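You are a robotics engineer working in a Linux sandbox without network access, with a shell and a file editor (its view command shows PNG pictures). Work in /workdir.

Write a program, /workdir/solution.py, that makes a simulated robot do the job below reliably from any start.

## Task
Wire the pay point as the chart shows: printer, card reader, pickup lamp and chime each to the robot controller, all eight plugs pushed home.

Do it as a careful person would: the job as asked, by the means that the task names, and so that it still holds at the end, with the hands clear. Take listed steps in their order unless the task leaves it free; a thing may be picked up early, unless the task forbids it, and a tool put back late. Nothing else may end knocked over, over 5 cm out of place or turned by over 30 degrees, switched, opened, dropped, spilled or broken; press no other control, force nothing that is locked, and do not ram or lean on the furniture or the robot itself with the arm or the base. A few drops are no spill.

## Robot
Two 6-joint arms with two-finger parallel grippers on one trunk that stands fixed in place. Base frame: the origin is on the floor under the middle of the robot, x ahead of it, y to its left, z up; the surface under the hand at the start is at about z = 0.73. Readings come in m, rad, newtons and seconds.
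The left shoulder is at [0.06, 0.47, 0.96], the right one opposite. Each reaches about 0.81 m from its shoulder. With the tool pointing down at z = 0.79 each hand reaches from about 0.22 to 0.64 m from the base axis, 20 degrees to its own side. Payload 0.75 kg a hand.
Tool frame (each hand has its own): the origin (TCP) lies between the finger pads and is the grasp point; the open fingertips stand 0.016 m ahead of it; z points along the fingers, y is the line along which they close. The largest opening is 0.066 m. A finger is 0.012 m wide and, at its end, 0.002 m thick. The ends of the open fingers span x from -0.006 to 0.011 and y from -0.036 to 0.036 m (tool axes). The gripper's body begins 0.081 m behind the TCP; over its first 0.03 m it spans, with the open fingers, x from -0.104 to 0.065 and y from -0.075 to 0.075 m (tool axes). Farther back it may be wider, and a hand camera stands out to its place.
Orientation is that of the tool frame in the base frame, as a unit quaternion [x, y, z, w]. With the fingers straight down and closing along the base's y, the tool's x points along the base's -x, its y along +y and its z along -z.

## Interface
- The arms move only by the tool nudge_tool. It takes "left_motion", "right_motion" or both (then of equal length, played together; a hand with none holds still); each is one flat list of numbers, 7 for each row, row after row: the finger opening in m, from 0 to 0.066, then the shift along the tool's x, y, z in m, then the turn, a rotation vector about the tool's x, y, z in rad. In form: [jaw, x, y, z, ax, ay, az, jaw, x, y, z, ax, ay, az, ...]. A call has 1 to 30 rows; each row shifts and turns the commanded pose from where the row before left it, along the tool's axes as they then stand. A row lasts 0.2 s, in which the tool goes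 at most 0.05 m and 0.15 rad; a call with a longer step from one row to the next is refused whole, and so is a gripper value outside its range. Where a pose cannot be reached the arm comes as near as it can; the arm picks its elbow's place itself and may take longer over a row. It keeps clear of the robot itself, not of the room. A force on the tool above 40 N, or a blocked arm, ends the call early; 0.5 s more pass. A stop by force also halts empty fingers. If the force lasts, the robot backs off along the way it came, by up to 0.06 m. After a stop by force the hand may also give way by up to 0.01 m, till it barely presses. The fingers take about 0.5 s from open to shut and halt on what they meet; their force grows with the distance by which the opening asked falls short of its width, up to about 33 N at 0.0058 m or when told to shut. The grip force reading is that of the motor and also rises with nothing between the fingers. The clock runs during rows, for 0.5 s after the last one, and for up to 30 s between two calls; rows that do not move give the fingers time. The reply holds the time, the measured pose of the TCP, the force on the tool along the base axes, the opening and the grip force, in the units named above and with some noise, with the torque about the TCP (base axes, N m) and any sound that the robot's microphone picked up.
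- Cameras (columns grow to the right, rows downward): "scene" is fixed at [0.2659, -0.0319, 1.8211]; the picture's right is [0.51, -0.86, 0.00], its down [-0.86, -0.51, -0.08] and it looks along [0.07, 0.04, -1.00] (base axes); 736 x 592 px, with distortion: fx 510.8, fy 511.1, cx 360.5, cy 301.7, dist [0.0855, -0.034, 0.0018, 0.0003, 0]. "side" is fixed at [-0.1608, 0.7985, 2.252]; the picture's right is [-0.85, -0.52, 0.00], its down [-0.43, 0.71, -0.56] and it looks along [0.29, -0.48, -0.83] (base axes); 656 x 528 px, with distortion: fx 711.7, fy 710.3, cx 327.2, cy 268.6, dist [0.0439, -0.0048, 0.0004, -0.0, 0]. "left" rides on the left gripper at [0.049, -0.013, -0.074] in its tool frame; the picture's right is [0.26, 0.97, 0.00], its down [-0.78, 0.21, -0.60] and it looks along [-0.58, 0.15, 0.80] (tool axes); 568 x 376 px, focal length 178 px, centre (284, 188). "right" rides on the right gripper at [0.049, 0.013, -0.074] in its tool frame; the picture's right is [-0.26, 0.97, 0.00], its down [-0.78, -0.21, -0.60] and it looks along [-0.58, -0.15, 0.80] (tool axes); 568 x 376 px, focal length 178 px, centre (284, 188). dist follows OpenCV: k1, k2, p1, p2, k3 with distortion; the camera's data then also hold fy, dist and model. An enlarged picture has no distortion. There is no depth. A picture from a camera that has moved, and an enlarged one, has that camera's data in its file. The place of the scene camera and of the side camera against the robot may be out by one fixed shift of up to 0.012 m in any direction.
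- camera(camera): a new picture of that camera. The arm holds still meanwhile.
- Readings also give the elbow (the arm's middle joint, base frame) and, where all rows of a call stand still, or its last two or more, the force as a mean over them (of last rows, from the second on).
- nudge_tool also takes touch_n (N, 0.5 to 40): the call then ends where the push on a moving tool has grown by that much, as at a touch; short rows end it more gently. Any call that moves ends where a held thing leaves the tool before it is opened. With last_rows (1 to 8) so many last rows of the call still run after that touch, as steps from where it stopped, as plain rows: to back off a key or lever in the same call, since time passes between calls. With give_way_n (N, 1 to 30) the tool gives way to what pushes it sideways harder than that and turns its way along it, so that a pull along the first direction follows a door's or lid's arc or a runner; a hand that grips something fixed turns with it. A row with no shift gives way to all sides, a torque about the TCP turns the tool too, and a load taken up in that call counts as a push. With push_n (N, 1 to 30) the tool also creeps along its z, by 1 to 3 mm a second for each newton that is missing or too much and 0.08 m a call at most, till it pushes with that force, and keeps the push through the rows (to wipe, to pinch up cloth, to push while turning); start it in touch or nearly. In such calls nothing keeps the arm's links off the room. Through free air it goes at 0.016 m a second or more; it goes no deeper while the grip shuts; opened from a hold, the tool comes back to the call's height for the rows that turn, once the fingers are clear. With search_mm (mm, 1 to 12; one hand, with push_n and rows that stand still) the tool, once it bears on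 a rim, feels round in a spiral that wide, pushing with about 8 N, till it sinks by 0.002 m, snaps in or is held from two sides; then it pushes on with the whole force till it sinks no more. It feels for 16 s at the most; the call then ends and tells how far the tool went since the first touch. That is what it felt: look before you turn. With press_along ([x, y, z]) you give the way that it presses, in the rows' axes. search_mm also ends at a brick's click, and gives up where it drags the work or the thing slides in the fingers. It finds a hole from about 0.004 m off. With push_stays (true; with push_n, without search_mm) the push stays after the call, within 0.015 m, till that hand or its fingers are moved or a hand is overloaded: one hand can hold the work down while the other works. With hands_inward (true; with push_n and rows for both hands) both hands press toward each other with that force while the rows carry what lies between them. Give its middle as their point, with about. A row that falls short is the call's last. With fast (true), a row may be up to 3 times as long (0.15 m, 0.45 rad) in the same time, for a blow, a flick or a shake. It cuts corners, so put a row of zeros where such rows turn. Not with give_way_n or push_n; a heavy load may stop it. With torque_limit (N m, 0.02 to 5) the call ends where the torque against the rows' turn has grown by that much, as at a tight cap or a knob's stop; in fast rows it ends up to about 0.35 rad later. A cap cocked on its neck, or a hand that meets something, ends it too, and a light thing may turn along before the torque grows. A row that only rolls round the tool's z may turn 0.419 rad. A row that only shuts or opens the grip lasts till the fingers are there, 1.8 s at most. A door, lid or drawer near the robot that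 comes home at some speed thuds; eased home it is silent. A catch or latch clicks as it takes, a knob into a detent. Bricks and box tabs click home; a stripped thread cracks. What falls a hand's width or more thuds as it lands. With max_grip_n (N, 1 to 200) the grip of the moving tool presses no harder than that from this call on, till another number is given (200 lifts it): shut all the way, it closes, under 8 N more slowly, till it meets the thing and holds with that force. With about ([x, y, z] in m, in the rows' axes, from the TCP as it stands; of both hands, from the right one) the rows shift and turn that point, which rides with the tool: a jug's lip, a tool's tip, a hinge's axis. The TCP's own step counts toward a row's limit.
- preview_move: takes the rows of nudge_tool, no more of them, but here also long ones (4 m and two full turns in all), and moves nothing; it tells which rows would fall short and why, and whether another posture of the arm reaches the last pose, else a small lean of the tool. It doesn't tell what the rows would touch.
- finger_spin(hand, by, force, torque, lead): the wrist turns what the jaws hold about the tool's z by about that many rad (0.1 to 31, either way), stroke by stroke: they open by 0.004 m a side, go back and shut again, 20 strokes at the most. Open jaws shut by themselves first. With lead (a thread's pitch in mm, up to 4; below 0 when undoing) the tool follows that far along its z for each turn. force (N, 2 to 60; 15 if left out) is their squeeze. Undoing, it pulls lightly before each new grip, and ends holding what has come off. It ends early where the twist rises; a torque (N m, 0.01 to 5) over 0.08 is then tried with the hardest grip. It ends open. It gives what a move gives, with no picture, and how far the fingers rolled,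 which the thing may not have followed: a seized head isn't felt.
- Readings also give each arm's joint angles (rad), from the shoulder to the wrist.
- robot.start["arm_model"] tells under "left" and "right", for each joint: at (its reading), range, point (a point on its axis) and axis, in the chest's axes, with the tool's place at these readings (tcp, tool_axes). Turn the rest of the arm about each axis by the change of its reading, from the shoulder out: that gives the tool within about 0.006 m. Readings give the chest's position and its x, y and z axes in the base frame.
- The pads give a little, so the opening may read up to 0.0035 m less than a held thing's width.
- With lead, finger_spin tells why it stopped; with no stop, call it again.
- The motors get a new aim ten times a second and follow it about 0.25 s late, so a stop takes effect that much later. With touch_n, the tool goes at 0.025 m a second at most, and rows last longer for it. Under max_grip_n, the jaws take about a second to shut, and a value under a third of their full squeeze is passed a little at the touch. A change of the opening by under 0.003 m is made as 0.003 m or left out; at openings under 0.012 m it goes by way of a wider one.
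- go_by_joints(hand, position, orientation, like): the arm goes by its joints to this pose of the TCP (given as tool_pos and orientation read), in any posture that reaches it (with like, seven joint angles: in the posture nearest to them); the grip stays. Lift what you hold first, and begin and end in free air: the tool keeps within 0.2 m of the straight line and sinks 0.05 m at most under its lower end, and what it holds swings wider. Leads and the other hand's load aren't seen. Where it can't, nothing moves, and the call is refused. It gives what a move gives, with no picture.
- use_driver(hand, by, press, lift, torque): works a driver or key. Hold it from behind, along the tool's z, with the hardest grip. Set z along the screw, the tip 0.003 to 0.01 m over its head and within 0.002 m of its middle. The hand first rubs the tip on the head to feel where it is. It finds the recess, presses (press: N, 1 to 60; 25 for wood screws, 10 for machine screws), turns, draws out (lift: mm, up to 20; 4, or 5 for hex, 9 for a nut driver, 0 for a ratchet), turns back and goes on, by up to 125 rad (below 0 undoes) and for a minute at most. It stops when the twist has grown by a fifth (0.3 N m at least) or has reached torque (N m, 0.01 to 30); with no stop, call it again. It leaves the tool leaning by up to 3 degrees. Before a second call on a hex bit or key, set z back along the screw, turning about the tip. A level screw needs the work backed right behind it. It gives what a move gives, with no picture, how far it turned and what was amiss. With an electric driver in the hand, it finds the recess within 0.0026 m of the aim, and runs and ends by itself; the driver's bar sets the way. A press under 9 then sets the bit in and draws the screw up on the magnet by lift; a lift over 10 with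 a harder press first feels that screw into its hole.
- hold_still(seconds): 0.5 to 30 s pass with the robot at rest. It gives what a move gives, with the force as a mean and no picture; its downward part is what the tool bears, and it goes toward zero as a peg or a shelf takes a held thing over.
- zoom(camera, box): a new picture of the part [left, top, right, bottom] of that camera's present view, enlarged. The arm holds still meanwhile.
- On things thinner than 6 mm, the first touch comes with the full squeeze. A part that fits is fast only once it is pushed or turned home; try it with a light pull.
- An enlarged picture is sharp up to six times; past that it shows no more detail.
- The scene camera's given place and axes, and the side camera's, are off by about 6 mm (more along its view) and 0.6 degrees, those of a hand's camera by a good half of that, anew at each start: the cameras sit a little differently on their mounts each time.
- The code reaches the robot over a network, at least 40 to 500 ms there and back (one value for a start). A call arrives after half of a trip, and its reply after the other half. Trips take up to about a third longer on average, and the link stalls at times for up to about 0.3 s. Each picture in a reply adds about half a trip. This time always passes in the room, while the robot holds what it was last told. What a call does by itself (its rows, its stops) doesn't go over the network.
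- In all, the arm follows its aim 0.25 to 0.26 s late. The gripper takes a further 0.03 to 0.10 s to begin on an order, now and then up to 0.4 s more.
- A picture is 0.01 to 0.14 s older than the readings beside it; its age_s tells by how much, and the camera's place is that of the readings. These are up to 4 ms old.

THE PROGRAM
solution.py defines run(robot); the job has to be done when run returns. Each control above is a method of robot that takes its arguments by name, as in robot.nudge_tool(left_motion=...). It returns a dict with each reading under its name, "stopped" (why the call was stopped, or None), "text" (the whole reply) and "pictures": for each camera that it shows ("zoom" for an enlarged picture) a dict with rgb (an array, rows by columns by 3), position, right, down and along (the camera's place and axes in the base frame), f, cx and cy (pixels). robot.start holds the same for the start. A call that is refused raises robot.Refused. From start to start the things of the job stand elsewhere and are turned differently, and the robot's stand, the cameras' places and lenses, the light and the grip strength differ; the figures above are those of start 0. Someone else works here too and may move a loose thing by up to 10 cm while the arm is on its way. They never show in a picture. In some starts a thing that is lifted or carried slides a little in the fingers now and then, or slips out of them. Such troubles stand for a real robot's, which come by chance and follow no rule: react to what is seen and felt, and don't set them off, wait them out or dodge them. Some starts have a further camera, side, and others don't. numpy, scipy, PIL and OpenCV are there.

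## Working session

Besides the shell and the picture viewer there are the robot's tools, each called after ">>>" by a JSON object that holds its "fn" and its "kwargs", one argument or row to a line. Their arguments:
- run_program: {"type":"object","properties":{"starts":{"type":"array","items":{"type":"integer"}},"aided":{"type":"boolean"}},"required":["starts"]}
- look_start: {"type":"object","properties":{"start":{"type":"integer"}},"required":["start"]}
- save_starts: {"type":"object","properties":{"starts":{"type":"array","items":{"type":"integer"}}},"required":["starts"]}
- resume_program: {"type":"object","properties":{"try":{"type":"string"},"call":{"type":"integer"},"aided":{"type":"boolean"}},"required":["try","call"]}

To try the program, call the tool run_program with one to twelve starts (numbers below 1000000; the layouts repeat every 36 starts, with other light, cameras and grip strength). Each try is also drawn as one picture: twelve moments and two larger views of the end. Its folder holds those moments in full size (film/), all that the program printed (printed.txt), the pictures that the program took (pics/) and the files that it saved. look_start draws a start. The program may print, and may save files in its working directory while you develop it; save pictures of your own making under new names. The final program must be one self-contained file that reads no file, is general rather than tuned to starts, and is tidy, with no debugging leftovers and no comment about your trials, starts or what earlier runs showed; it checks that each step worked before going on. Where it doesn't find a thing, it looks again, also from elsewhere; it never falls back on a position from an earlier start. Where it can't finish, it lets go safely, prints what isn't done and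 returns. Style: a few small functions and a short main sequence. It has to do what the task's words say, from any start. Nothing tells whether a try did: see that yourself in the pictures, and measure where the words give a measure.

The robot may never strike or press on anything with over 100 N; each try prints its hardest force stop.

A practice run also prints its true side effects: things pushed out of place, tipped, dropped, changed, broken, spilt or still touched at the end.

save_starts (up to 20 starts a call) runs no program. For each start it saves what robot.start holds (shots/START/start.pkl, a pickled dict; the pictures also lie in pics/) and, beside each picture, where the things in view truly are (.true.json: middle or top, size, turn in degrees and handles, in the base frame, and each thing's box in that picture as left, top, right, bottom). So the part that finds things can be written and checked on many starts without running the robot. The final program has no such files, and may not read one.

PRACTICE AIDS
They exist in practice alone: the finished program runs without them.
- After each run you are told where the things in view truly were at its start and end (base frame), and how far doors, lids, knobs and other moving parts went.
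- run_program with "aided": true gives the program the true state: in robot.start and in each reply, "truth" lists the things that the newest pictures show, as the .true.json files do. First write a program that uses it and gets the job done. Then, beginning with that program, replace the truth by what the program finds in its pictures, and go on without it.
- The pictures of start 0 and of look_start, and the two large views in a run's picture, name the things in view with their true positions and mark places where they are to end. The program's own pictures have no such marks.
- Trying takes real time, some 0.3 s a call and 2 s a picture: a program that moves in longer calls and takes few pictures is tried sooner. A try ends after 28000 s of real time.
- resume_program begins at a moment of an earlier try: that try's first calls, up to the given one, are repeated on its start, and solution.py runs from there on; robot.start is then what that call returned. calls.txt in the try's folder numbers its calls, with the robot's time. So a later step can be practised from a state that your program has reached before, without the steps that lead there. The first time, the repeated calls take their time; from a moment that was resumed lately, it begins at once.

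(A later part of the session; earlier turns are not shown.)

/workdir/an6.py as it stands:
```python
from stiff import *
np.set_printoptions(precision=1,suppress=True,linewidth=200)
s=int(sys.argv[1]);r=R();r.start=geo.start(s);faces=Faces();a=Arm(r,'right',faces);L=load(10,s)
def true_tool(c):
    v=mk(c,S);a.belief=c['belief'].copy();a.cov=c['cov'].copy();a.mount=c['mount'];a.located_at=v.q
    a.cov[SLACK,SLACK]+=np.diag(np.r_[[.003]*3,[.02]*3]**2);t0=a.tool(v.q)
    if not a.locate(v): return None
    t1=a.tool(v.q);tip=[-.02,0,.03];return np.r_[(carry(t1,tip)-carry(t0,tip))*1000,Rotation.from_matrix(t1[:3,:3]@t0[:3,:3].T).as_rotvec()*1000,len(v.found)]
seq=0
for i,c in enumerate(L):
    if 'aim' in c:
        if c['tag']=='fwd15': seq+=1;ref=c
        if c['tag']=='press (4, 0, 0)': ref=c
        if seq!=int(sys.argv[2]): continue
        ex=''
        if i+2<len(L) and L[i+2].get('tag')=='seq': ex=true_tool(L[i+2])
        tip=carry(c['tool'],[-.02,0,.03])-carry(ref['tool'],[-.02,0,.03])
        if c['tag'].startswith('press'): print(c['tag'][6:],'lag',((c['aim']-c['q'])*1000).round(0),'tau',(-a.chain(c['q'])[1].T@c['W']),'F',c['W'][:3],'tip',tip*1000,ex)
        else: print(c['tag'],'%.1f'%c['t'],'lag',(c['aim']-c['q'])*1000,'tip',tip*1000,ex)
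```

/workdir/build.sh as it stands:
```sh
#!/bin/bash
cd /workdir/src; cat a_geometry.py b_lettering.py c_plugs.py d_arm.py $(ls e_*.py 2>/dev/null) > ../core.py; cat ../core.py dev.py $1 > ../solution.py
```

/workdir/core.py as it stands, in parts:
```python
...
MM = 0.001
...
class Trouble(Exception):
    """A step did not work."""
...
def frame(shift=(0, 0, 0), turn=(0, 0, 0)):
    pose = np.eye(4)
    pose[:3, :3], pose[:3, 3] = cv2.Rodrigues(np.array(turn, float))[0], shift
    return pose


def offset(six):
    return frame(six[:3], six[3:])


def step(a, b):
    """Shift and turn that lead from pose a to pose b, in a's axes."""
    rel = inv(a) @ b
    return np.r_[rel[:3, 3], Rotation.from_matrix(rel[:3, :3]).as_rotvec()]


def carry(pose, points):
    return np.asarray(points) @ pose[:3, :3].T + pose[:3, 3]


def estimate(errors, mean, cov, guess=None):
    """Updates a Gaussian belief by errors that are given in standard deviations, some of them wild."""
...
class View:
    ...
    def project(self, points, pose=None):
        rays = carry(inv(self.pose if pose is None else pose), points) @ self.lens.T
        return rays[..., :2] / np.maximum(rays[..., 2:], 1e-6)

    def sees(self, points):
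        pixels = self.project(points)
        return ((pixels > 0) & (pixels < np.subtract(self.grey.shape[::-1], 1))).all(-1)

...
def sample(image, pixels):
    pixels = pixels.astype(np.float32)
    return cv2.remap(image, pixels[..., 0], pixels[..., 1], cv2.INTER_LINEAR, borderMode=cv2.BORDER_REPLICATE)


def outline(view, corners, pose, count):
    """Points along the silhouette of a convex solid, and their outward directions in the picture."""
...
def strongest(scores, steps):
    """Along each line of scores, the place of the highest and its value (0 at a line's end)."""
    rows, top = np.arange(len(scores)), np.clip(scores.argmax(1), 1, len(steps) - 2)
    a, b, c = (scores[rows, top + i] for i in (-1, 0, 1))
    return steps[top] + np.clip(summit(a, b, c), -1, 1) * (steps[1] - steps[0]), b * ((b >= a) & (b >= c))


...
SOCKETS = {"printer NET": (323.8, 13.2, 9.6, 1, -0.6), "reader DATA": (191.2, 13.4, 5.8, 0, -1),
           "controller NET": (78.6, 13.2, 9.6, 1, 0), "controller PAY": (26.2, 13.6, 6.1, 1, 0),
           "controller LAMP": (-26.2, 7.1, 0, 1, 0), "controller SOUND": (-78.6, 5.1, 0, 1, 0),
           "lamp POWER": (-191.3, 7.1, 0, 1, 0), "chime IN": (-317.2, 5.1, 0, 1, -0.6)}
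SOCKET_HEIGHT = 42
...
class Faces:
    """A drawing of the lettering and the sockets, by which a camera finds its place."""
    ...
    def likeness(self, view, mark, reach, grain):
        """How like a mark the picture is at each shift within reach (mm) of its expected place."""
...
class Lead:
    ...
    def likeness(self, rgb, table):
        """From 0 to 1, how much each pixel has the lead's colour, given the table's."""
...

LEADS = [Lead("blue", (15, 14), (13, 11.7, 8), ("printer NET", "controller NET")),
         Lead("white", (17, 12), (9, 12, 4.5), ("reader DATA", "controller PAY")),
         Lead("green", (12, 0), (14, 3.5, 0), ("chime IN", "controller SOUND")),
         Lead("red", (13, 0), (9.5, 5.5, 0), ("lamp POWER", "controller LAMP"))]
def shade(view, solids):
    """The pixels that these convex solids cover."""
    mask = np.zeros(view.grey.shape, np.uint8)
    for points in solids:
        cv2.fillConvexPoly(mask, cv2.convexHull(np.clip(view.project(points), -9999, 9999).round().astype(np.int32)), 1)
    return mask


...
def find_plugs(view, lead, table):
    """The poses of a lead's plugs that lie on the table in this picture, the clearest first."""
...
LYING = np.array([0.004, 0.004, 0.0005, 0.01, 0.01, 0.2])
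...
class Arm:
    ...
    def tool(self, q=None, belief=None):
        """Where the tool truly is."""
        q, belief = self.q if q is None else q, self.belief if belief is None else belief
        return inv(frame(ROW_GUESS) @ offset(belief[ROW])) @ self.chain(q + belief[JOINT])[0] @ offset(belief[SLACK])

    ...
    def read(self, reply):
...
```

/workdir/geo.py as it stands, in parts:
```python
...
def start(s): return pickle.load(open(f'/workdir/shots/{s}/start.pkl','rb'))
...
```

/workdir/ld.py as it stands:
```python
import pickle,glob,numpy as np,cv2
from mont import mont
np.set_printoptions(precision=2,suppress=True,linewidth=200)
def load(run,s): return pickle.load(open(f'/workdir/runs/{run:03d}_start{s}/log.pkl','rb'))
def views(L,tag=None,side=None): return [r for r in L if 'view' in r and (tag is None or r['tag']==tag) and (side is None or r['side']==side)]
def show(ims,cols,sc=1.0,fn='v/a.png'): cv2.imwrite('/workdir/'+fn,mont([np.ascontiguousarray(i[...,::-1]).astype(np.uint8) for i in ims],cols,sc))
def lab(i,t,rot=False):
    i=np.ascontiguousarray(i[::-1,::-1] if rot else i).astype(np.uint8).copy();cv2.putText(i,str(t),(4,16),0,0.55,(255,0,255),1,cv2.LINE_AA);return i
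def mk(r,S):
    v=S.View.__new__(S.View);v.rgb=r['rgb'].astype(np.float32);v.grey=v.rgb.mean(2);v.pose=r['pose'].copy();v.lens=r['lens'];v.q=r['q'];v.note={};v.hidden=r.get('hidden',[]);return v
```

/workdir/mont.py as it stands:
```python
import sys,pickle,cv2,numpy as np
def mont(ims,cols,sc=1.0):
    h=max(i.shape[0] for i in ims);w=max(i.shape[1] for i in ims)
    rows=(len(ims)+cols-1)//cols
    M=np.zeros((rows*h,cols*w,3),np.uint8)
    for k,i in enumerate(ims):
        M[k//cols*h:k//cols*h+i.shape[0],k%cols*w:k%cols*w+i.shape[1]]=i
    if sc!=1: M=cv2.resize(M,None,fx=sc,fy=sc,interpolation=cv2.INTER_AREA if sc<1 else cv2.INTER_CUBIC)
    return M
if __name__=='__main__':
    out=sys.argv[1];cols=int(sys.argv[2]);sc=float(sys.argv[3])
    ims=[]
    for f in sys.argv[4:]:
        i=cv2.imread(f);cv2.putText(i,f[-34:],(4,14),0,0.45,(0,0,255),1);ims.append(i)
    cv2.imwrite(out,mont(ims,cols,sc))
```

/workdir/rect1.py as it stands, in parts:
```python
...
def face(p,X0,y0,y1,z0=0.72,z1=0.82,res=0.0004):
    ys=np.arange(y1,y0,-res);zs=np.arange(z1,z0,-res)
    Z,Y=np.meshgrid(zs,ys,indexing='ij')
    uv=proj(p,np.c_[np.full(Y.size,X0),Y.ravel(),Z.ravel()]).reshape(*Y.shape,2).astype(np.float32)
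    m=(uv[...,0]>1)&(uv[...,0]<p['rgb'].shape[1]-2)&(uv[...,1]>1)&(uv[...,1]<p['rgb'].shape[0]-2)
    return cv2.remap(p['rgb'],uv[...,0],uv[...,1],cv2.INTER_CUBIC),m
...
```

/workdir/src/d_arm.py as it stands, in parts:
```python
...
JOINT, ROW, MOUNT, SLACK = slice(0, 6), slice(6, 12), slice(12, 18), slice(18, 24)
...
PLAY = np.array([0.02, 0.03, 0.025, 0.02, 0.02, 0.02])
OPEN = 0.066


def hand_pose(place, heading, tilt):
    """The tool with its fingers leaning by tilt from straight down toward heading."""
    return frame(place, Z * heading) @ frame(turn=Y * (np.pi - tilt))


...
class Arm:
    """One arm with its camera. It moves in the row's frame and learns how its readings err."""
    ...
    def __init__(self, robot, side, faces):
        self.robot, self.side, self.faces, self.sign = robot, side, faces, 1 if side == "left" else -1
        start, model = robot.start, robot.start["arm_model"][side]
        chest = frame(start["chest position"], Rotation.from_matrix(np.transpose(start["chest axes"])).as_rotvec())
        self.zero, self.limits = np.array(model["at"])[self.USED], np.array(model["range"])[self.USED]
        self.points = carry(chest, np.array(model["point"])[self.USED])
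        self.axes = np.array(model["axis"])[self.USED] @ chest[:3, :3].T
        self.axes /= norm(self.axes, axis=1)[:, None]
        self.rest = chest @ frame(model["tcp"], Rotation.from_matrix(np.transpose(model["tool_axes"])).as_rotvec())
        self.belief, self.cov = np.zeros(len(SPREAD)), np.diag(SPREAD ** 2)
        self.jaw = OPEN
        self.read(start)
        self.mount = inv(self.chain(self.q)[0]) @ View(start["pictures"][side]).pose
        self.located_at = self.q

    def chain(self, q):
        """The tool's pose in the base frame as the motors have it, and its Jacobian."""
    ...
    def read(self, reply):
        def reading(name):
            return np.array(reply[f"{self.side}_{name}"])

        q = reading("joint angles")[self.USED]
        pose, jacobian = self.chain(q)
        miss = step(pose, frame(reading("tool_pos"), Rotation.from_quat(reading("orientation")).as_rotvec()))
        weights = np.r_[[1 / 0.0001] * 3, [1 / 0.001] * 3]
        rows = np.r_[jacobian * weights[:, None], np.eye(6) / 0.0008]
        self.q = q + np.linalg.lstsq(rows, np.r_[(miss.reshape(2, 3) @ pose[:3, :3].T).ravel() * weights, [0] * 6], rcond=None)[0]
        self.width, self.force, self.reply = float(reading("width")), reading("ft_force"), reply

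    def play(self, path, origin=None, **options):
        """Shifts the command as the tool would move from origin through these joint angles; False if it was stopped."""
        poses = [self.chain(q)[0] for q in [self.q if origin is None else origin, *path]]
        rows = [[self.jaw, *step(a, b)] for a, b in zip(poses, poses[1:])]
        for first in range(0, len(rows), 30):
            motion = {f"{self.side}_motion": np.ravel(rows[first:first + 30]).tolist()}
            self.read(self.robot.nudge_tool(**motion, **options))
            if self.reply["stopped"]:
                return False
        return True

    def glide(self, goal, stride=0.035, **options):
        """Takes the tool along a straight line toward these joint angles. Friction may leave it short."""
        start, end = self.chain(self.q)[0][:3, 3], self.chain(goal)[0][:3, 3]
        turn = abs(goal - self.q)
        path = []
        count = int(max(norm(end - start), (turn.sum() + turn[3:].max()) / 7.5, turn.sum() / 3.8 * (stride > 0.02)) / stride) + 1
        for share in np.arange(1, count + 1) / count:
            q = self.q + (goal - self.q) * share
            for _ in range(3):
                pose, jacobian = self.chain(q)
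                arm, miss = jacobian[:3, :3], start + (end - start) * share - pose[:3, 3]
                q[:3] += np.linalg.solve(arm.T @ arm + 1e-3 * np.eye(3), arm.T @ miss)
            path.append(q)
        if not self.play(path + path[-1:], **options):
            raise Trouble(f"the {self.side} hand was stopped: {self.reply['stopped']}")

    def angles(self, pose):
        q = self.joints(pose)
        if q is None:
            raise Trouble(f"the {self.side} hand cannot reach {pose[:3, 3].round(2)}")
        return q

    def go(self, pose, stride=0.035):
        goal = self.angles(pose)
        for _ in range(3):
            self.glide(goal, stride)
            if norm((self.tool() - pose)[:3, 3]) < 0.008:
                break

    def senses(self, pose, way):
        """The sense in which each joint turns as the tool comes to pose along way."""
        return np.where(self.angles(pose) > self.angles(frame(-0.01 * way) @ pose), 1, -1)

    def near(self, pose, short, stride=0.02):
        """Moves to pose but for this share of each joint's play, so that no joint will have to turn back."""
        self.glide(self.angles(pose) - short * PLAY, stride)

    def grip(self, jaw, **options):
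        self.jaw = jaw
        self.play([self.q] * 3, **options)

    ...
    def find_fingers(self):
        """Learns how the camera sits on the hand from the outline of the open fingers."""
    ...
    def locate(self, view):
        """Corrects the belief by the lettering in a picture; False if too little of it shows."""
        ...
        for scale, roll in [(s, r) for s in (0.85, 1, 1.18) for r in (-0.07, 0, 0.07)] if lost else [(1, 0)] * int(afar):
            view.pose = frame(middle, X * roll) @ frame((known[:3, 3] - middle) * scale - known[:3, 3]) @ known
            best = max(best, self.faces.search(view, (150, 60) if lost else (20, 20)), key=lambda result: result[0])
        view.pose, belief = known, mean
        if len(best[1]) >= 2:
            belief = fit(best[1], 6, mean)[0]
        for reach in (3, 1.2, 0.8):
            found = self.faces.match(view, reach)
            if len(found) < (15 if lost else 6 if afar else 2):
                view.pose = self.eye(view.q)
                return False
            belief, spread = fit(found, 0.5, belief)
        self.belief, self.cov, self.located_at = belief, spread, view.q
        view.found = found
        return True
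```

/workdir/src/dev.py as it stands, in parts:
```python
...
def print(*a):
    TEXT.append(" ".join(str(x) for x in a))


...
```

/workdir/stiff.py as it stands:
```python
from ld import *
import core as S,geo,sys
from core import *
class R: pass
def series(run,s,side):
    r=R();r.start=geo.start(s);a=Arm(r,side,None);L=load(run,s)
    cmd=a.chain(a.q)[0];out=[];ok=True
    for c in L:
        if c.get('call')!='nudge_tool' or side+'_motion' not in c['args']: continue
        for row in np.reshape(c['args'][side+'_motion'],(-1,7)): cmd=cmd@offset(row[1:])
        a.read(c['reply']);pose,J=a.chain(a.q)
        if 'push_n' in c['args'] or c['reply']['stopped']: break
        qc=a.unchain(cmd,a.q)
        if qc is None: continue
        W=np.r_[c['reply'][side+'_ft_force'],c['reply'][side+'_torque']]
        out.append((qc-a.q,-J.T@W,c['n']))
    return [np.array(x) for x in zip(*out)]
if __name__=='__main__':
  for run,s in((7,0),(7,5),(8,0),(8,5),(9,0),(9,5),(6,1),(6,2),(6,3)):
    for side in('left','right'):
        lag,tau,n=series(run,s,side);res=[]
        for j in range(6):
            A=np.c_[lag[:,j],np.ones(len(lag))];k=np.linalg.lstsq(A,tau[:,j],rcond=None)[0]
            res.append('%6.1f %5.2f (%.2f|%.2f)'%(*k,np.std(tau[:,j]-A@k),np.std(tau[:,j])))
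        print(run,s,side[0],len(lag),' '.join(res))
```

```bash
cd /workdir && cat > an7.py <<'E'
from stiff import *
np.set_printoptions(precision=1,suppress=True,linewidth=200)
for s in (0,1,2):
  r=R();r.start=geo.start(s);a=Arm(r,'right',None);L=load(10,s)
  P=[c for c in L if 'aim' in c and c['tag'].startswith('press')]
  for part in (P[:15],P[15:]):
    lag=np.array([c['aim']-c['q'] for c in part]);tau=np.array([-a.chain(c['q'])[1].T@c['W'] for c in part]);res=[]
    for j in range(6):
        A=np.c_[lag[:,j],np.ones(len(lag))];k=np.linalg.lstsq(A,tau[:,j],rcond=None)[0]
        res.append('%6.1f %5.2f (%.2f|%.2f)'%(*k,np.std(tau[:,j]-A@k),np.std(tau[:,j])))
    print(s,' '.join(res),[part[i]['W'][:3] for i in(0,4,14)])
E
python an7.py; python an6.py 1 2 | head -14;python an6.py 2 1 | head -14
```

```text
0   83.2 -0.84 (0.46|1.56)  207.2  3.69 (0.89|1.62)  246.7 -5.58 (0.81|2.13)   49.6  0.11 (0.18|0.65)   89.7  0.07 (0.54|0.92)   -0.8 -0.03 (0.04|0.04) [array([-10.2,  -6.3,   5.3]), array([-25.4,  -9. ,   6.4]), array([-8. , -2.7,  7.1])]
0   83.2 -0.93 (0.27|0.76)  242.6  3.93 (0.90|1.83)  231.7 -4.25 (0.43|2.96)   46.1 -0.06 (0.21|0.30)  112.1 -0.56 (0.24|1.31)    0.7 -0.01 (0.02|0.02) [array([-17.7,  -2.1,   9.2]), array([-36.4,  -4.3,  11.2]), array([-15. ,  -2.2,  13.9])]
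1   76.8 -1.02 (0.22|1.37)  200.6  2.43 (0.97|1.52)  205.9 -3.98 (0.37|1.88)   45.1 -0.36 (0.10|0.54)  105.1 -0.01 (0.33|0.79)   -5.1 -0.02 (0.03|0.03) [array([-11.9,  -5.3,   3.5]), array([-23.7,  -7.5,   3.8]), array([-6.8, -2.6,  4.6])]
1   87.4 -0.56 (0.17|0.70)  218.6  1.93 (1.02|1.70)  222.9 -4.21 (0.46|2.98)   23.2 -0.22 (0.18|0.24)  119.5  0.28 (0.23|1.35)    3.9 -0.07 (0.02|0.03) [array([-12.8,  -2.2,   5.3]), array([-29.9,  -4.6,   3.6]), array([-10.7,  -1.4,   7.9])]
2   75.7 -0.89 (0.31|1.40)  189.6  2.15 (1.02|1.56)  214.3 -3.66 (0.75|2.06)   52.1 -0.14 (0.18|0.60)   94.0 -0.50 (0.43|0.88)   -1.0 -0.02 (0.04|0.04) [array([-9.9, -4.1,  4.2]), array([-23.4,  -9.2,   3.3]), array([-5.7, -2.1,  4.8])]
2   95.7 -0.73 (0.26|0.80)  250.9  3.18 (0.71|1.70)  206.6 -4.09 (0.36|2.77)   26.4 -0.36 (0.16|0.27)  114.5 -0.50 (0.22|1.21)   -0.8 -0.02 (0.02|0.02) [array([-16.8,  -2.5,   9.3]), array([-31.6,  -3.7,   8.9]), array([-13.7,  -2.6,  12. ])]
fwd15 114.1 lag [  2.8   1.7  -3.1 -13.1   6.4  14. ] tip [0. 0. 0.] 
wait 115.0 lag [  2.9   1.4  -2.6 -13.    6.5  14. ] tip [ 0.2 -0.   0. ] [ 0.2  0.2 -0.1  0.9 -0.5 -2.8  8. ]
wait 115.9 lag [  3.    1.5  -2.4 -13.    6.5  14. ] tip [ 0.3 -0.   0.1] 
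wait 116.7 lag [  3.4   1.2  -1.8 -13.1   6.8  14.1] tip [ 0.5 -0.1  0.2] 
wait 117.5 lag [  3.7   1.1  -1.5 -13.2   6.4  13.6] tip [ 0.6 -0.2  0.2] 
wait 118.3 lag [  3.8   0.8  -1.1 -13.2   6.5  13.7] tip [ 0.8 -0.2  0.2] [ 0.2  0.2 -0.1  0.8 -0.5 -2.8  8. ]
step 119.9 lag [  3.4   0.9  -0.1 -16.7   4.1  15.7] tip [ 1.7 -0.1  0.2] 
step 121.3 lag [  3.9  -0.5  -0.3 -17.    4.6  14.6] tip [ 2.5 -0.4 -0.4] [ 0.1 -0.2 -0.   0.4 -0.9 -3.   8. ]
step 122.9 lag [  3.3   0.3  -2.1 -14.2   5.9  13.1] tip [ 3.1 -0.2 -0.4] 
step 124.3 lag [  3.6   0.8  -2.1 -15.3   6.7  14.4] tip [ 4.3 -0.2 -0.2] [ 0.   0.1 -0.1  0.5 -1.  -3.   8. ]
step 125.9 lag [  3.    1.1  -1.  -15.7   5.4  12.6] tip [5.5 0.1 0.2] 
step 127.3 lag [  2.6   0.9   0.3 -16.5   4.6  14.5] tip [6.8 0.4 0.4] [ 0.3 -0.3 -0.1  0.2 -0.8 -3.6  8. ]
step 128.9 lag [  3.7   0.6  -2.3 -15.    6.9  15.8] tip [ 7.3 -0.2 -0.3] 
step 130.3 lag [  3.    0.8  -1.9 -14.8   6.6  13.8] tip [ 8.4  0.1 -0.1] [ 0.2  0.3  0.   0.6 -0.6 -2.9  8. ]
fwd15 25.0 lag [ 0.6  3.3 -3.7 -5.5  2.2  7.8] tip [0. 0. 0.] 
wait 25.9 lag [ 0.9  3.3 -3.4 -5.4  2.2  7.9] tip [ 0.2 -0.   0.1] [-0.1  0.  -0.3 -0.5 -2.1 -0.7 15. ]
wait 27.4 lag [ 1.   2.9 -2.1 -5.8  1.7  7.4] tip [0.4 0.1 0.2] 
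wait 28.4 lag [ 1.1  3.  -1.7 -5.7  1.7  7.5] tip [0.6 0.2 0.4] 
wait 29.4 lag [ 1.3  2.9 -1.5 -5.7  1.8  7.5] tip [0.7 0.2 0.4] 
wait 30.4 lag [ 1.2  2.4 -0.5 -5.8  1.4  7.6] tip [0.8 0.3 0.4] [-0.2 -0.  -0.1 -0.6 -2.4 -1.4 15. ]
step 32.4 lag [ 0.2  4.  -3.7 -3.8  2.9  5. ] tip [1.2 0.3 0.5] 
step 34.1 lag [-0.3  2.5 -2.5 -5.   2.2  6.3] tip [ 1.9  0.6 -0.1] [-0.2  0.1 -0.1 -1.1 -2.2 -1.6 16. ]
step 36.1 lag [-0.4  1.6 -2.7 -4.8  3.2  5.2] tip [ 2.8  0.7 -0.6] 
step 37.7 lag [-0.7  3.2 -3.1 -5.3  1.8  5.8] tip [3.7 0.6 0.1] [-0.1  0.1 -0.  -0.4 -2.5 -1.4 15. ]
step 39.7 lag [ 0.   1.5  0.1 -6.9  0.8  9. ] tip [5.3 0.8 0. ] 
step 41.3 lag [ 0.8  0.3 -0.1 -4.9  1.8  7. ] tip [ 6.7  0.3 -0.5] [-0.   0.2 -0.1 -0.4 -2.2 -1.2 15. ]
step 43.4 lag [ 0.7  1.1 -0.4 -6.8  1.6  9.4] tip [ 7.4  0.4 -0.3] 
step 45.0 lag [ 1.4  1.2 -2.2 -5.4  2.4  8.7] tip [ 8.5 -0.2 -0.7] [-0.1  0.  -0.3 -0.3 -3.5  0.2 15. ]
```

```bash
cd /workdir && python - <<'E'
s=open('src/c_plugs.py').read()
a=s.index('LYING = ')
s=s[:a]+'''LYING = np.array([0.004, 0.004, 0.0007, 0.02, 0.02, 0.15])
HELD = np.array([0.003, 0.0005, 0.003, 0.01, 0.1, 0.01])


def fit_plug(view, lead, table, pose, spread):
    """Draws a plug's pose to its outline in a picture; also gives the share of the outline that fits."""
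    pixel = norm(pose[:3, 3] - view.pose[:3, 3]) / view.lens[0, 0]
    smooth = cv2.GaussianBlur(view.rgb, (0, 0), 0.8)
    layers, dice = np.dstack([smooth, lead.likeness(smooth, table)]), np.random.default_rng(0)

    def contrast(pixels, normals, gap):
        inside, outside = (sample(layers, pixels + normals * way * gap) for way in (-1, 1))
        return norm((inside - outside)[..., :3], axis=-1), lead.parts(inside, outside)

    def rim(now):
        points, normals = outline(view, lead.body, now, 120)
        covered = shade(view, [carry(now, lead.boot), *view.hidden[:1]])
        shown = (sample(covered, view.project(carry(now, points))[None] + normals * 2)[0] == 0) & view.sees(carry(now, points))
        return points[shown], normals[shown]

    six = np.zeros(6)
    for width, gap in ((1.2, 1.2), (0.4, 0.7)):
        points, normals = rim(pose @ offset(six))
        if len(points) < 30:
            return pose, 0
        trials = six + dice.normal(size=(4000, 6)) * spread * width * (np.arange(4000) > 0)[:, None]
        moved = np.einsum("nij,mj->nmi", Rotation.from_rotvec(trials[:, 3:]).as_matrix(), points) + trials[:, None, :3]
        edge, parts = contrast(view.project(carry(pose, moved)), normals, max(1.5, gap * MM / pixel))
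        six = trials[((np.minimum(edge / 20, 1) * parts).mean(1) - 0.005 * ((trials / spread) ** 2).sum(1)).argmax()]
    for reach in np.maximum(np.array([1.5, 1, 0.6]) * MM / pixel, 2.5):
        points, normals = rim(pose @ offset(six))
        if len(points) < 30:
            return pose, 0
        pixels, steps = view.project(carry(pose @ offset(six), points)), np.linspace(-reach, reach, 33)
        lines = pixels[:, None] + normals[:, None] * steps[:, None]
        scores = contrast(lines, normals[:, None], 1)[0] * contrast(lines, normals[:, None], max(1.5, 0.4 * MM / pixel))[1]
        along, strength = strongest(scores, steps)
        good, pixels = strength > 4, pixels + normals * along[:, None]

        def errors(trial):
            return ((view.project(carry(pose @ offset(trial), points)) - pixels) * normals).sum(1)[good] * 3 / reach

        six = estimate(errors, np.zeros(6), np.diag(spread ** 2), six)[0]
    view.dbg = pixels, good
    return pose @ offset(six), (abs(errors(six)) < 1.5).sum() / len(points)
'''
s=s.replace('''

LEADS = [''','''
    def parts(self, inside, outside):
        """From 0 to 1, how much two samples of colour and likeness look like the two sides of a plug's outline."""
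        change = inside - outside
        if self.colour == "white":
            return inside[..., 3] * np.clip(np.maximum(2 * change[..., 3], change[..., 2] / 15), 0, 1)
        return np.clip(2 * change[..., 3], 0, 1)


LEADS = [''')
open('src/c_plugs.py','w').write(s)
E
./build.sh exp5.py; cat > t7.py <<'E'
from ld import *
import core as S,sys,time
from core import *
ims=[]
cols=sys.argv[1].split(',')
for run,s in ((9,0),(9,5)):
  L=load(run,s);tables={h:np.median(views(L,'',h)[0]['rgb'][:120].reshape(-1,3),0) for h in('left','right')}
  for r in views(L):
    t=r['tag'].split()
    if len(t)<2 or 'plug' not in r or t[1] not in cols: continue
    lead=[l for l in LEADS if l.colour==t[1]][0];v=mk(r,S);tool=r['tool']
    if t[0]=='lying': P=r['plug'];sp=LYING
    else: P=r['plug'] if t[0]=='lifted' else tool@last;sp=HELD
    t0=time.time();P2,q=fit_plug(v,lead,tables[r['side']],P,sp);last=inv(tool)@P2
    print(s,r['view'],r['tag'],'%.2f'%q,step(P,P2)*1000,'%.1f'%(time.time()-t0))
    i=r['rgb'].copy()
    for part in(lead.body,lead.tip): cv2.polylines(i,[cv2.convexHull((v.project(carry(P2,part))*16).round().astype(np.int32))],True,(255,0,255),1,cv2.LINE_AA,4)
    ims.append(lab(cv2.getRectSubPix(i,(300,300),tuple(map(float,v.project(carry(P2,[-.012,0,0]))))),(s,r['view'],t[0]),1))
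show(ims[:24],6)
E
python t7.py white
```

```text
0 103 lying white 0.81 [ 7.33  0.09  0.32 -7.23 13.69  4.25] 0.4
0 106 lying white 0.78 [ 5.15  0.15 -0.4  -1.49 14.58  5.58] 0.2
0 111 lifted white 0.89 [ 0.44  0.17 -0.31 10.54 -2.82  1.9 ] 0.2
0 118 standoff white 0.60 [   4.43    1.45   -1.88   -1.86 -122.85    0.02] 0.2
0 121 close white 0.47 [ -0.68   0.02   2.69   3.4  -90.34   9.1 ] 0.2
0 125 pushed white 0.51 [-10.1    0.2   -0.98  -1.95 -48.35  17.38] 0.1
0 136 lying white 0.94 [  0.14  -0.     0.09  -5.05 -10.93  -1.98] 0.1
0 139 lying white 0.79 [ 0.37  0.21 -0.16 -3.74 -7.31  5.2 ] 0.2
0 144 lifted white 0.97 [ 0.24  0.04 -0.1   0.11 -1.79 -0.45] 0.1
5 98 lying white 1.00 [-0.06  0.03 -0.03  0.34 11.26  3.8 ] 0.2
5 101 lying white 0.99 [-0.11 -0.02 -0.01  4.11 11.83  1.82] 0.2
5 108 lifted white 0.99 [  0.32   0.34  -0.99 -15.81  25.09   7.67] 0.1
5 114 standoff white 0.95 [-0.2   0.08  0.11 -4.86 -2.45  2.79] 0.1
5 117 close white 0.88 [ -0.09  -0.32   1.    -3.92 -40.98 -11.71] 0.1
5 121 pushed white 0.90 [ 0.07  0.24 -0.61 -1.73 21.05  7.45] 0.1
5 133 lying white 0.85 [ 0.26  0.05 -0.22 -5.77 -1.39 -0.23] 0.2
5 136 lying white 0.79 [ 0.01  0.01 -0.03  1.58  2.82  1.02] 0.2
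5 143 lifted white 0.88 [ 0.17  0.15 -0.05  2.15 -8.39  4.4 ] 0.1
```

View /workdir/v/a.png

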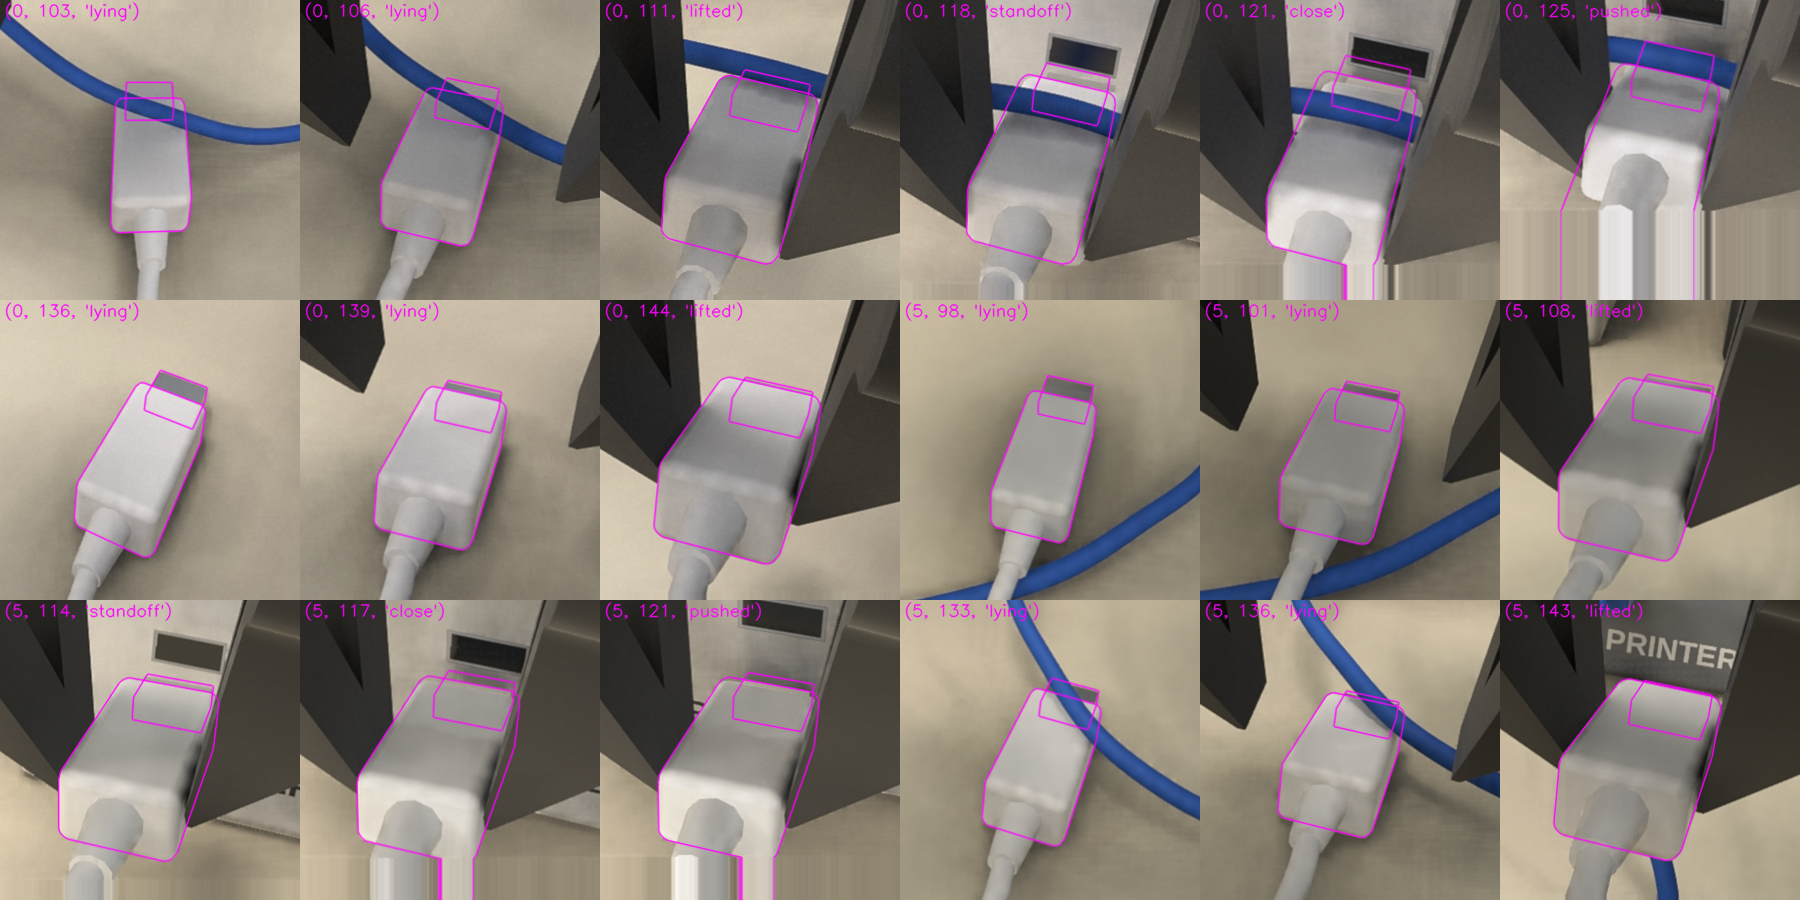

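```bash
cd /workdir && python - <<'E'
s=open('src/d_arm.py').read()
s=s.replace('''OPEN = 0.066
''','''STIFFNESS = np.array([90, 230, 220, 50, 115, 40])
OPEN = 0.066
''')
s=s.replace('''        self.width, self.force, self.reply = float(reading("width")), reading("ft_force"), reply
''','''        self.width, self.wrench, self.reply = float(reading("width")), np.r_[reading("ft_force"), reading("torque")], reply
''')
s=s.replace('''    def play(self, path, origin=None, **options):
        """Shifts the command as the tool would move from origin through these joint angles; False if it was stopped."""
        poses = [self.chain(q)[0] for q in [self.q if origin is None else origin, *path]]
''','''    def play(self, path, **options):
        """Shifts the command as the tool would move through these joint angles; False if it was stopped."""
        poses = [self.chain(q)[0] for q in [self.q, *path]]
''')
s=s.replace('''            self.read(self.robot.nudge_tool(**motion, **options))
''','''            self.read(self.robot.nudge_tool(**motion, **options))
            self.snapped |= "snap" in self.reply["text"]
''').replace("        self.jaw = OPEN\n        self.read(start)","        self.jaw, self.snapped = OPEN, False\n        self.read(start)")
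s=s.replace("def glide(self, goal, stride=0.035, **options):","def glide(self, goal, stride=0.035, rest=1):").replace("self.play(path + path[-1:], **options)","self.play(path + path[-1:] * rest)")
s=s.replace('''    def grip(self''','''    def press(self, pose, force, point):
        """Bends the soft joints so that the tool, once at pose, pushes with just this force through point."""
        axes = offset(self.belief[ROW])[:3, :3]
        wrench = np.r_[axes @ force, axes @ np.cross(point - self.tool()[:3, 3], force)]
        torques = self.chain(self.q + self.belief[JOINT])[1].T @ wrench + self.chain(self.q)[1].T @ self.wrench
        self.glide(self.angles(pose) + torques / STIFFNESS, 0.004, 3)

    def grip(self''')
s=s.replace("(15 if lost else 6 if afar else 2)","(15 if lost else 3 if afar else 1)")
open('src/d_arm.py','w').write(s)
E
cat > src/e_handling.py <<'E'


# ---------------------------------------------------------------- taking a plug and pushing it home

# The corner of a finger that comes nearest the table, and how far behind a plug's shoulder it belongs.
LOW, GRASP = np.array([7.5, 0, 16]) * MM, 0.019


def heading(pose):
    return np.arctan2(pose[1, 0], pose[0, 0])


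def home(socket):
    """The pose of a plug that is home in this socket."""
    return frame(np.array([0, SOCKETS[socket][0], SOCKET_HEIGHT]) * MM)


def astride(lead, plug, tilt, above=0.0):
    """The tool with its fingers either side of a plug, or so far above that."""
    pose = hand_pose((0, 0, 0), heading(plug), tilt)
    pose[:3, 3] = carry(plug, -X * GRASP) + Z * (above + 0.0007 - lead.height / 2) - carry(pose, LOW)
    return pose


def sight(arm, lead, plug, spread):
    """Looks closely at a plug that is not in the hand."""
    arm.locate(arm.look([0, plug[1, 3], 0.03], 2))
    return fit_plug(arm.look(carry(plug, -X * 0.012), 3.5), lead, arm.table, plug, spread)


def take(arm, lead, plug, tilt, spread):
    """Grips a plug; gives its pose in the hand."""
    arm.jaw = lead.width + 0.018
    arm.go(frame(-X * 0.02) @ astride(lead, plug, tilt, 0.1))
    sense = arm.senses(astride(lead, plug, tilt), -Z)
    for above, short in ((0.05, 0.6), (0.02, 0.2)):
        arm.near(astride(lead, plug, tilt, above), short * sense)
        plug, quality = sight(arm, lead, plug, spread)
        if quality < 0.5:
            raise Trouble(f"the {lead.colour} plug is not where it was seen")
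    arm.near(astride(lead, plug, tilt, 0.009), 0)
    for _ in range(3):
        arm.near(astride(lead, plug, tilt), 0)
        if (arm.tool() - astride(lead, plug, tilt))[2, 3] < 0.001:
            break
    arm.grip(0)
    held = inv(arm.tool()) @ plug
    held[:3, :3], held[1, 3] = hand_pose((0, 0, 0), 0, tilt)[:3, :3].T, 0
    return held


def in_hand(arm, lead, held):
    """Looks how the plug sits in the fingers now, and where the hand is."""
    if abs(arm.width + 0.0013 - lead.width) > 0.0022:
        raise Trouble(f"the fingers do not hold the {lead.colour} plug alone")
    view = arm.look(carry(arm.tool() @ held, [-0.004, 0, 0.002]), 3.6)
    tool = arm.tool(view.q)
    fits = [fit_plug(view, lead, arm.table, tool @ held, HELD * times) for times in (1, 2.5)]
    plug, quality = fits[int(fits[1][1] > fits[0][1] + 0.1)]
    if quality < 0.55:
        raise Trouble(f"the {lead.colour} plug does not show well in the fingers")
    view.hidden += [carry(plug, lead.body), carry(plug, lead.tip)]
    arm.locate(view)
    return inv(tool) @ plug


class Insertion:
    """A held plug on its way into a socket. Depths are those of its tip behind the device's face."""

    def __init__(self, arm, lead, held, socket):
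        self.arm, self.lead, self.held, self.home = arm, lead, held, home(socket)

    def at(self, depth):
        return frame(X * (depth - self.lead.reach)) @ self.home @ inv(self.held)

    def tip(self):
        return carry(self.arm.tool() @ self.held, X * self.lead.reach) - self.home[:3, 3]

    def look(self):
        self.held = in_hand(self.arm, self.lead, self.held)

    def line_up(self):
        """Comes down over any cables to just before the socket."""
        arm = self.arm
        arm.go(frame(Z * 0.04) @ self.at(-0.055), 0.025)
        arm.locate(arm.look(self.home[:3, 3], 2))
        self.look()
        sense = arm.senses(self.at(0), X)
        arm.near(frame(Z * 0.005) @ self.at(-0.028), sense)
        arm.near(self.at(-0.02), 0.4 * sense)
        arm.near(self.at(-0.014), 0.2 * sense, 0.012)
        self.look()
        for depth in (-0.006, -0.002):
            arm.near(self.at(depth), 0, 0.012)

    def enter(self):
        """Puts the tip into the socket, feeling for it if the tip lands on the rim."""
        self.arm.near(self.at(0.0035), 0, 0.012)
        if self.tip()[0] < 0.0012:
            self.arm.play([self.arm.q] * 3, push_n=8, search_mm=3, press_along=self.held[:3, 0].tolist())
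            self.look()
        return self.tip()[0] > 0.0012

    def lean(self, depth, force):
        self.arm.press(self.at(depth), X * force, self.home[:3, 3])

    def push_home(self):
        """Pushes straight along the plug, harder as it resists, till it snaps in."""
        force = 4
        while not self.arm.snapped and force < 27 and self.tip()[0] < self.lead.reach + 0.003:
            depth = self.tip()[0]
            self.lean(depth + 0.001, force)
            force += 3 * (self.tip()[0] < depth + 0.0007)
        return self.arm.snapped

    def release(self):
        self.lean(self.tip()[0], 0)
        self.arm.grip(self.lead.width + 0.014)
        self.arm.glide(self.arm.angles(frame([-0.012, 0, 0.04]) @ self.arm.tool()), 0.02)
E
cat > src/dev2.py <<'E'
def wrap(obj, name, after):
    f = getattr(obj, name) if obj else globals()[name]
    def g(*a, **k):
        r = f(*a, **k); after(r, *a, **k); return r
    if obj: setattr(obj, name, g)
    else: globals()[name] = g

def heard(a):
    return " ".join(l[:60] for l in a.reply["text"].split("\n") if l.startswith(("heard", "the ")))

def state(i, tag):
    a = i.arm
    print("  %s n%d tip" % (tag, a.robot.n), i.tip() * 1000, "rot", step(i.home, a.tool() @ i.held)[3:].round(3) * 1000, "F", a.wrench[:3], "w %.1f" % (a.width * 1000), heard(a))

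def _fit(r, view, lead, table, pose, spread):
    n = getattr(view, "note", None)
    if n is not None:
        n.setdefault("fits", []).append((lead.colour, pose, spread, r[0], r[1])); n["table"] = table
        if view.lens[0, 0] > 500: print("   fit", n.get("view"), lead.colour, "%.2f" % r[1], (step(pose, r[0]) * 1000).round(1))
wrap(None, "fit_plug", _fit)
wrap(None, "take", lambda r, a, lead, plug, tilt, spread: print("  took n%d" % a.robot.n, "low %.1f" % (carry(a.tool(), LOW)[2] * 1000), "held", r[:3, 3] * 1000, "w", a.width, "grip", a.reply[a.side + "_grip_force"]))
wrap(Insertion, "line_up", lambda r, i: state(i, "lined"))
wrap(Insertion, "enter", lambda r, i: state(i, "entered %s" % r))
wrap(Insertion, "lean", lambda r, i, d, f: state(i, "lean %d" % f))
_look2 = Insertion.look
def look2(i):
    state(i, "look"); _look2(i)
Insertion.look = look2
E
cat > src/exp7.py <<'E'


def one(a, lead, socket, tilt):
    y = SOCKETS[socket][0] * MM
    a.jaw = OPEN
    a.go(hand_pose([-0.26, 0.22 * a.sign, 0.29], 0, np.radians(20)))
    found = [p for p in find_plugs(a.look([-0.13, 0.22 * a.sign, 0], 1.5, "survey"), lead, a.table) if p[0] > 0.6 and p[2][0, 3] < 0.0 and p[2][0, 0] > -0.3]
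    plug = min(found, key=lambda p: abs(p[2][1, 3] - y))[2]
    held = take(a, lead, plug, tilt, LYING)
    a.go(frame([-0.02, 0, 0.01]) @ a.tool(), stride=0.02)
    a.go(frame([-0.02, 0, 0.07]) @ a.tool(), stride=0.02)
    i = Insertion(a, lead, held, socket); a.snapped = False
    i.look()
    for k in range(3):
        i.line_up()
        if i.enter(): break
        i.lean(-0.004, 0)
    else:
        a.go(astride(lead, frame([-0.12, y, 0.008]), tilt)); a.grip(0.03); a.go(frame(Z * 0.06) @ a.tool()); return
    ok = i.push_home()
    i.release()
    p, q = sight(a, lead, frame(-0.002 * X) @ i.home, np.array([.003, .0005, .001, .02, .06, .03]))
    a.robot.camera(camera="scene")
    print("  RESULT", ok, step(i.home, p) * 1000, [(t["centre"], t["yaw"], t["tilt"]) for t in a.robot.truth if t["name"] == lead.colour + " plug" and t["centre"][2] > 0.75])


def main(robot):
    faces = Faces()
    arms = [Arm(robot, s, faces) for s in ("left", "right")]
    for a, sg in zip(arms, (1, -1)):
        a.go(hand_pose([-0.22, 0.25 * sg, 0.16], 0, 0))
        print(a.side, "fingers", a.find_fingers(), a.belief[MOUNT] * 1000, a.q)
        for p, t in (([-0.17, 0.25, 0.17], 35), ([-0.14, 0.1, 0.12], 40)):
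            a.go(hand_pose(np.array(p) * [1, sg, 1], 0, np.radians(t)))
            a.locate(a.look([0, p[1] * sg, 0.035], 2, "row"))
        a.go(hand_pose([-0.26, 0.35 * sg, 0.29], 0, np.radians(20)))
    for a, leads in zip(arms, (LEADS[:2], LEADS[2:])):
      for k, j in ((0, 0), (1, 0), (1, 1), (0, 1)):
        lead = leads[k]; s = lead.sockets[j]
        try:
            print("=====", lead.colour, s)
            one(a, lead, s, np.radians((22, 30)[j]))
        except (Trouble, ValueError) as e:
            print("FAILED", repr(e))
            a.grip(0.03); a.go(frame([-0.02, 0, 0.05]) @ a.tool())
      a.go(hand_pose([-0.26, 0.35 * a.sign, 0.29], 0, np.radians(20)))
E
sed -i 's/cat ..\/core.py dev.py/cat ..\/core.py dev.py dev2.py/' build.sh; ./build.sh exp7.py; python -c "import solution"
```

```text
(no output)
```

>>> {"fn": "run_program", "kwargs": {
  "starts": [0,5,1],
  "aided": true
}}

```text
start 0: the program ran to its end; ended at 666 s after 342 calls; force stops 1, the hardest at 49 N; side effects: none; picture: runs/011_start0/film.png
truly, at the start (base frame, m): blue lead middle [0.364, 0.039, 0.733]; blue plug middle [0.494, -0.013, 0.737], turned -76.0 degrees; blue plug middle [0.454, 0.146, 0.737], turned -76.0 degrees; white lead middle [0.367, 0.383, 0.733]; white plug middle [0.406, 0.251, 0.736], turned -127.0 degrees; white plug middle [0.505, 0.381, 0.736], turned -127.0 degrees; red lead middle [0.303, -0.393, 0.733]; red plug middle [0.378, -0.276, 0.736], turned -69.0 degrees; red plug middle [0.437, -0.428, 0.736], turned -69.0 degrees; green lead middle [0.384, -0.224, 0.733]; green plug middle [0.485, -0.126, 0.736], turned -82.0 degrees; green plug middle [0.509, -0.288, 0.736], turned -82.0 degrees
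truly, at the end (base frame, m): blue lead middle [0.414, 0.128, 0.743]; blue plug middle [0.526, 0.029, 0.773], turned -94.0 degrees; blue plug middle [0.514, 0.261, 0.737], turned -56.0 degrees; white lead middle [0.382, 0.114, 0.735]; white plug middle [0.442, -0.055, 0.736], turned -110.0 degrees; white plug middle [0.474, 0.3, 0.736], turned -37.0 degrees; red lead middle [0.446, -0.117, 0.761]; red plug middle [0.524, -0.24, 0.772], turned -91.0 degrees; red plug middle [0.524, -0.077, 0.772], turned -87.0 degrees; green lead middle [0.423, -0.247, 0.749]; green plug middle [0.527, -0.128, 0.772], turned -89.0 degrees; green plug middle [0.526, -0.365, 0.772], turned -90.0 degrees

start 5: the program ran to its end; ended at 551 s after 350 calls; force stops 0; side effects: none; picture: runs/011_start5/film.png
truly, at the start (base frame, m): blue lead middle [0.314, 0.046, 0.733]; blue plug middle [0.423, -0.042, 0.737], turned -93.0 degrees; blue plug middle [0.432, 0.122, 0.737], turned -93.0 degrees; white lead middle [0.277, 0.172, 0.734]; white plug middle [0.379, 0.079, 0.736], turned -96.0 degrees; white plug middle [0.396, 0.242, 0.736], turned -96.0 degrees; red lead middle [0.263, -0.196, 0.734]; red plug middle [0.402, -0.186, 0.736], turned -122.0 degrees; red plug middle [0.315, -0.324, 0.736], turned -122.0 degrees; green lead middle [0.374, -0.188, 0.733]; green plug middle [0.487, -0.105, 0.736], turned -89.0 degrees; green plug middle [0.49, -0.269, 0.736], turned -89.0 degrees; wiring chart middle [0.754, -0.123, 0.863], turned -86.0 degrees
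truly, at the end (base frame, m): blue lead middle [0.425, 0.148, 0.748]; blue plug middle [0.526, 0.029, 0.773], turned -94.0 degrees; blue plug middle [0.526, 0.272, 0.772], turned -90.0 degrees; white lead middle [0.33, 0.127, 0.735]; white plug middle [0.476, 0.05, 0.738], turned -98.0 degrees; white plug middle [0.399, 0.244, 0.736], turned -72.0 degrees; red lead middle [0.446, -0.116, 0.757]; red plug middle [0.525, -0.24, 0.772], turned -90.0 degrees; red plug middle [0.524, -0.077, 0.772], turned -88.0 degrees; green lead middle [0.423, -0.248, 0.748]; green plug middle [0.526, -0.129, 0.772], turned -89.0 degrees; green plug middle [0.527, -0.365, 0.772], turned -90.0 degrees

start 1: the program ran to its end; ended at 443 s after 270 calls; force stops 0; side effects: none; picture: runs/011_start1/film.png
truly, at the start (base frame, m): blue lead middle [0.402, 0.011, 0.733]; blue plug middle [0.502, -0.075, 0.737], turned -93.0 degrees; blue plug middle [0.511, 0.089, 0.737], turned -93.0 degrees; white lead middle [0.355, 0.365, 0.733]; white plug middle [0.397, 0.233, 0.736], turned -126.0 degrees; white plug middle [0.494, 0.366, 0.736], turned -126.0 degrees; red lead middle [0.289, -0.31, 0.733]; red plug middle [0.379, -0.205, 0.736], turned -77.0 degrees; red plug middle [0.416, -0.365, 0.736], turned -77.0 degrees; green lead middle [0.29, -0.073, 0.733]; green plug middle [0.36, 0.049, 0.736], turned -66.0 degrees; green plug middle [0.428, -0.1, 0.736], turned -66.0 degrees; wiring chart middle [0.754, -0.133, 0.863], turned -86.0 degrees
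truly, at the end (base frame, m): blue lead middle [0.432, 0.156, 0.747]; blue plug middle [0.526, 0.029, 0.773], turned -94.0 degrees; blue plug middle [0.526, 0.272, 0.772], turned -89.0 degrees; white lead middle [0.363, 0.05, 0.743]; white plug middle [0.524, 0.141, 0.772], turned -92.0 degrees; white plug middle [0.374, -0.113, 0.738], turned 39.0 degrees; red lead middle [0.364, -0.293, 0.741]; red plug middle [0.523, -0.24, 0.772], turned -90.0 degrees; red plug middle [0.417, -0.366, 0.737], turned -80.0 degrees; green lead middle [0.372, -0.267, 0.743]; green plug middle [0.343, -0.065, 0.736], turned 1.0 degrees; green plug middle [0.527, -0.365, 0.772], turned -90.0 degrees
```

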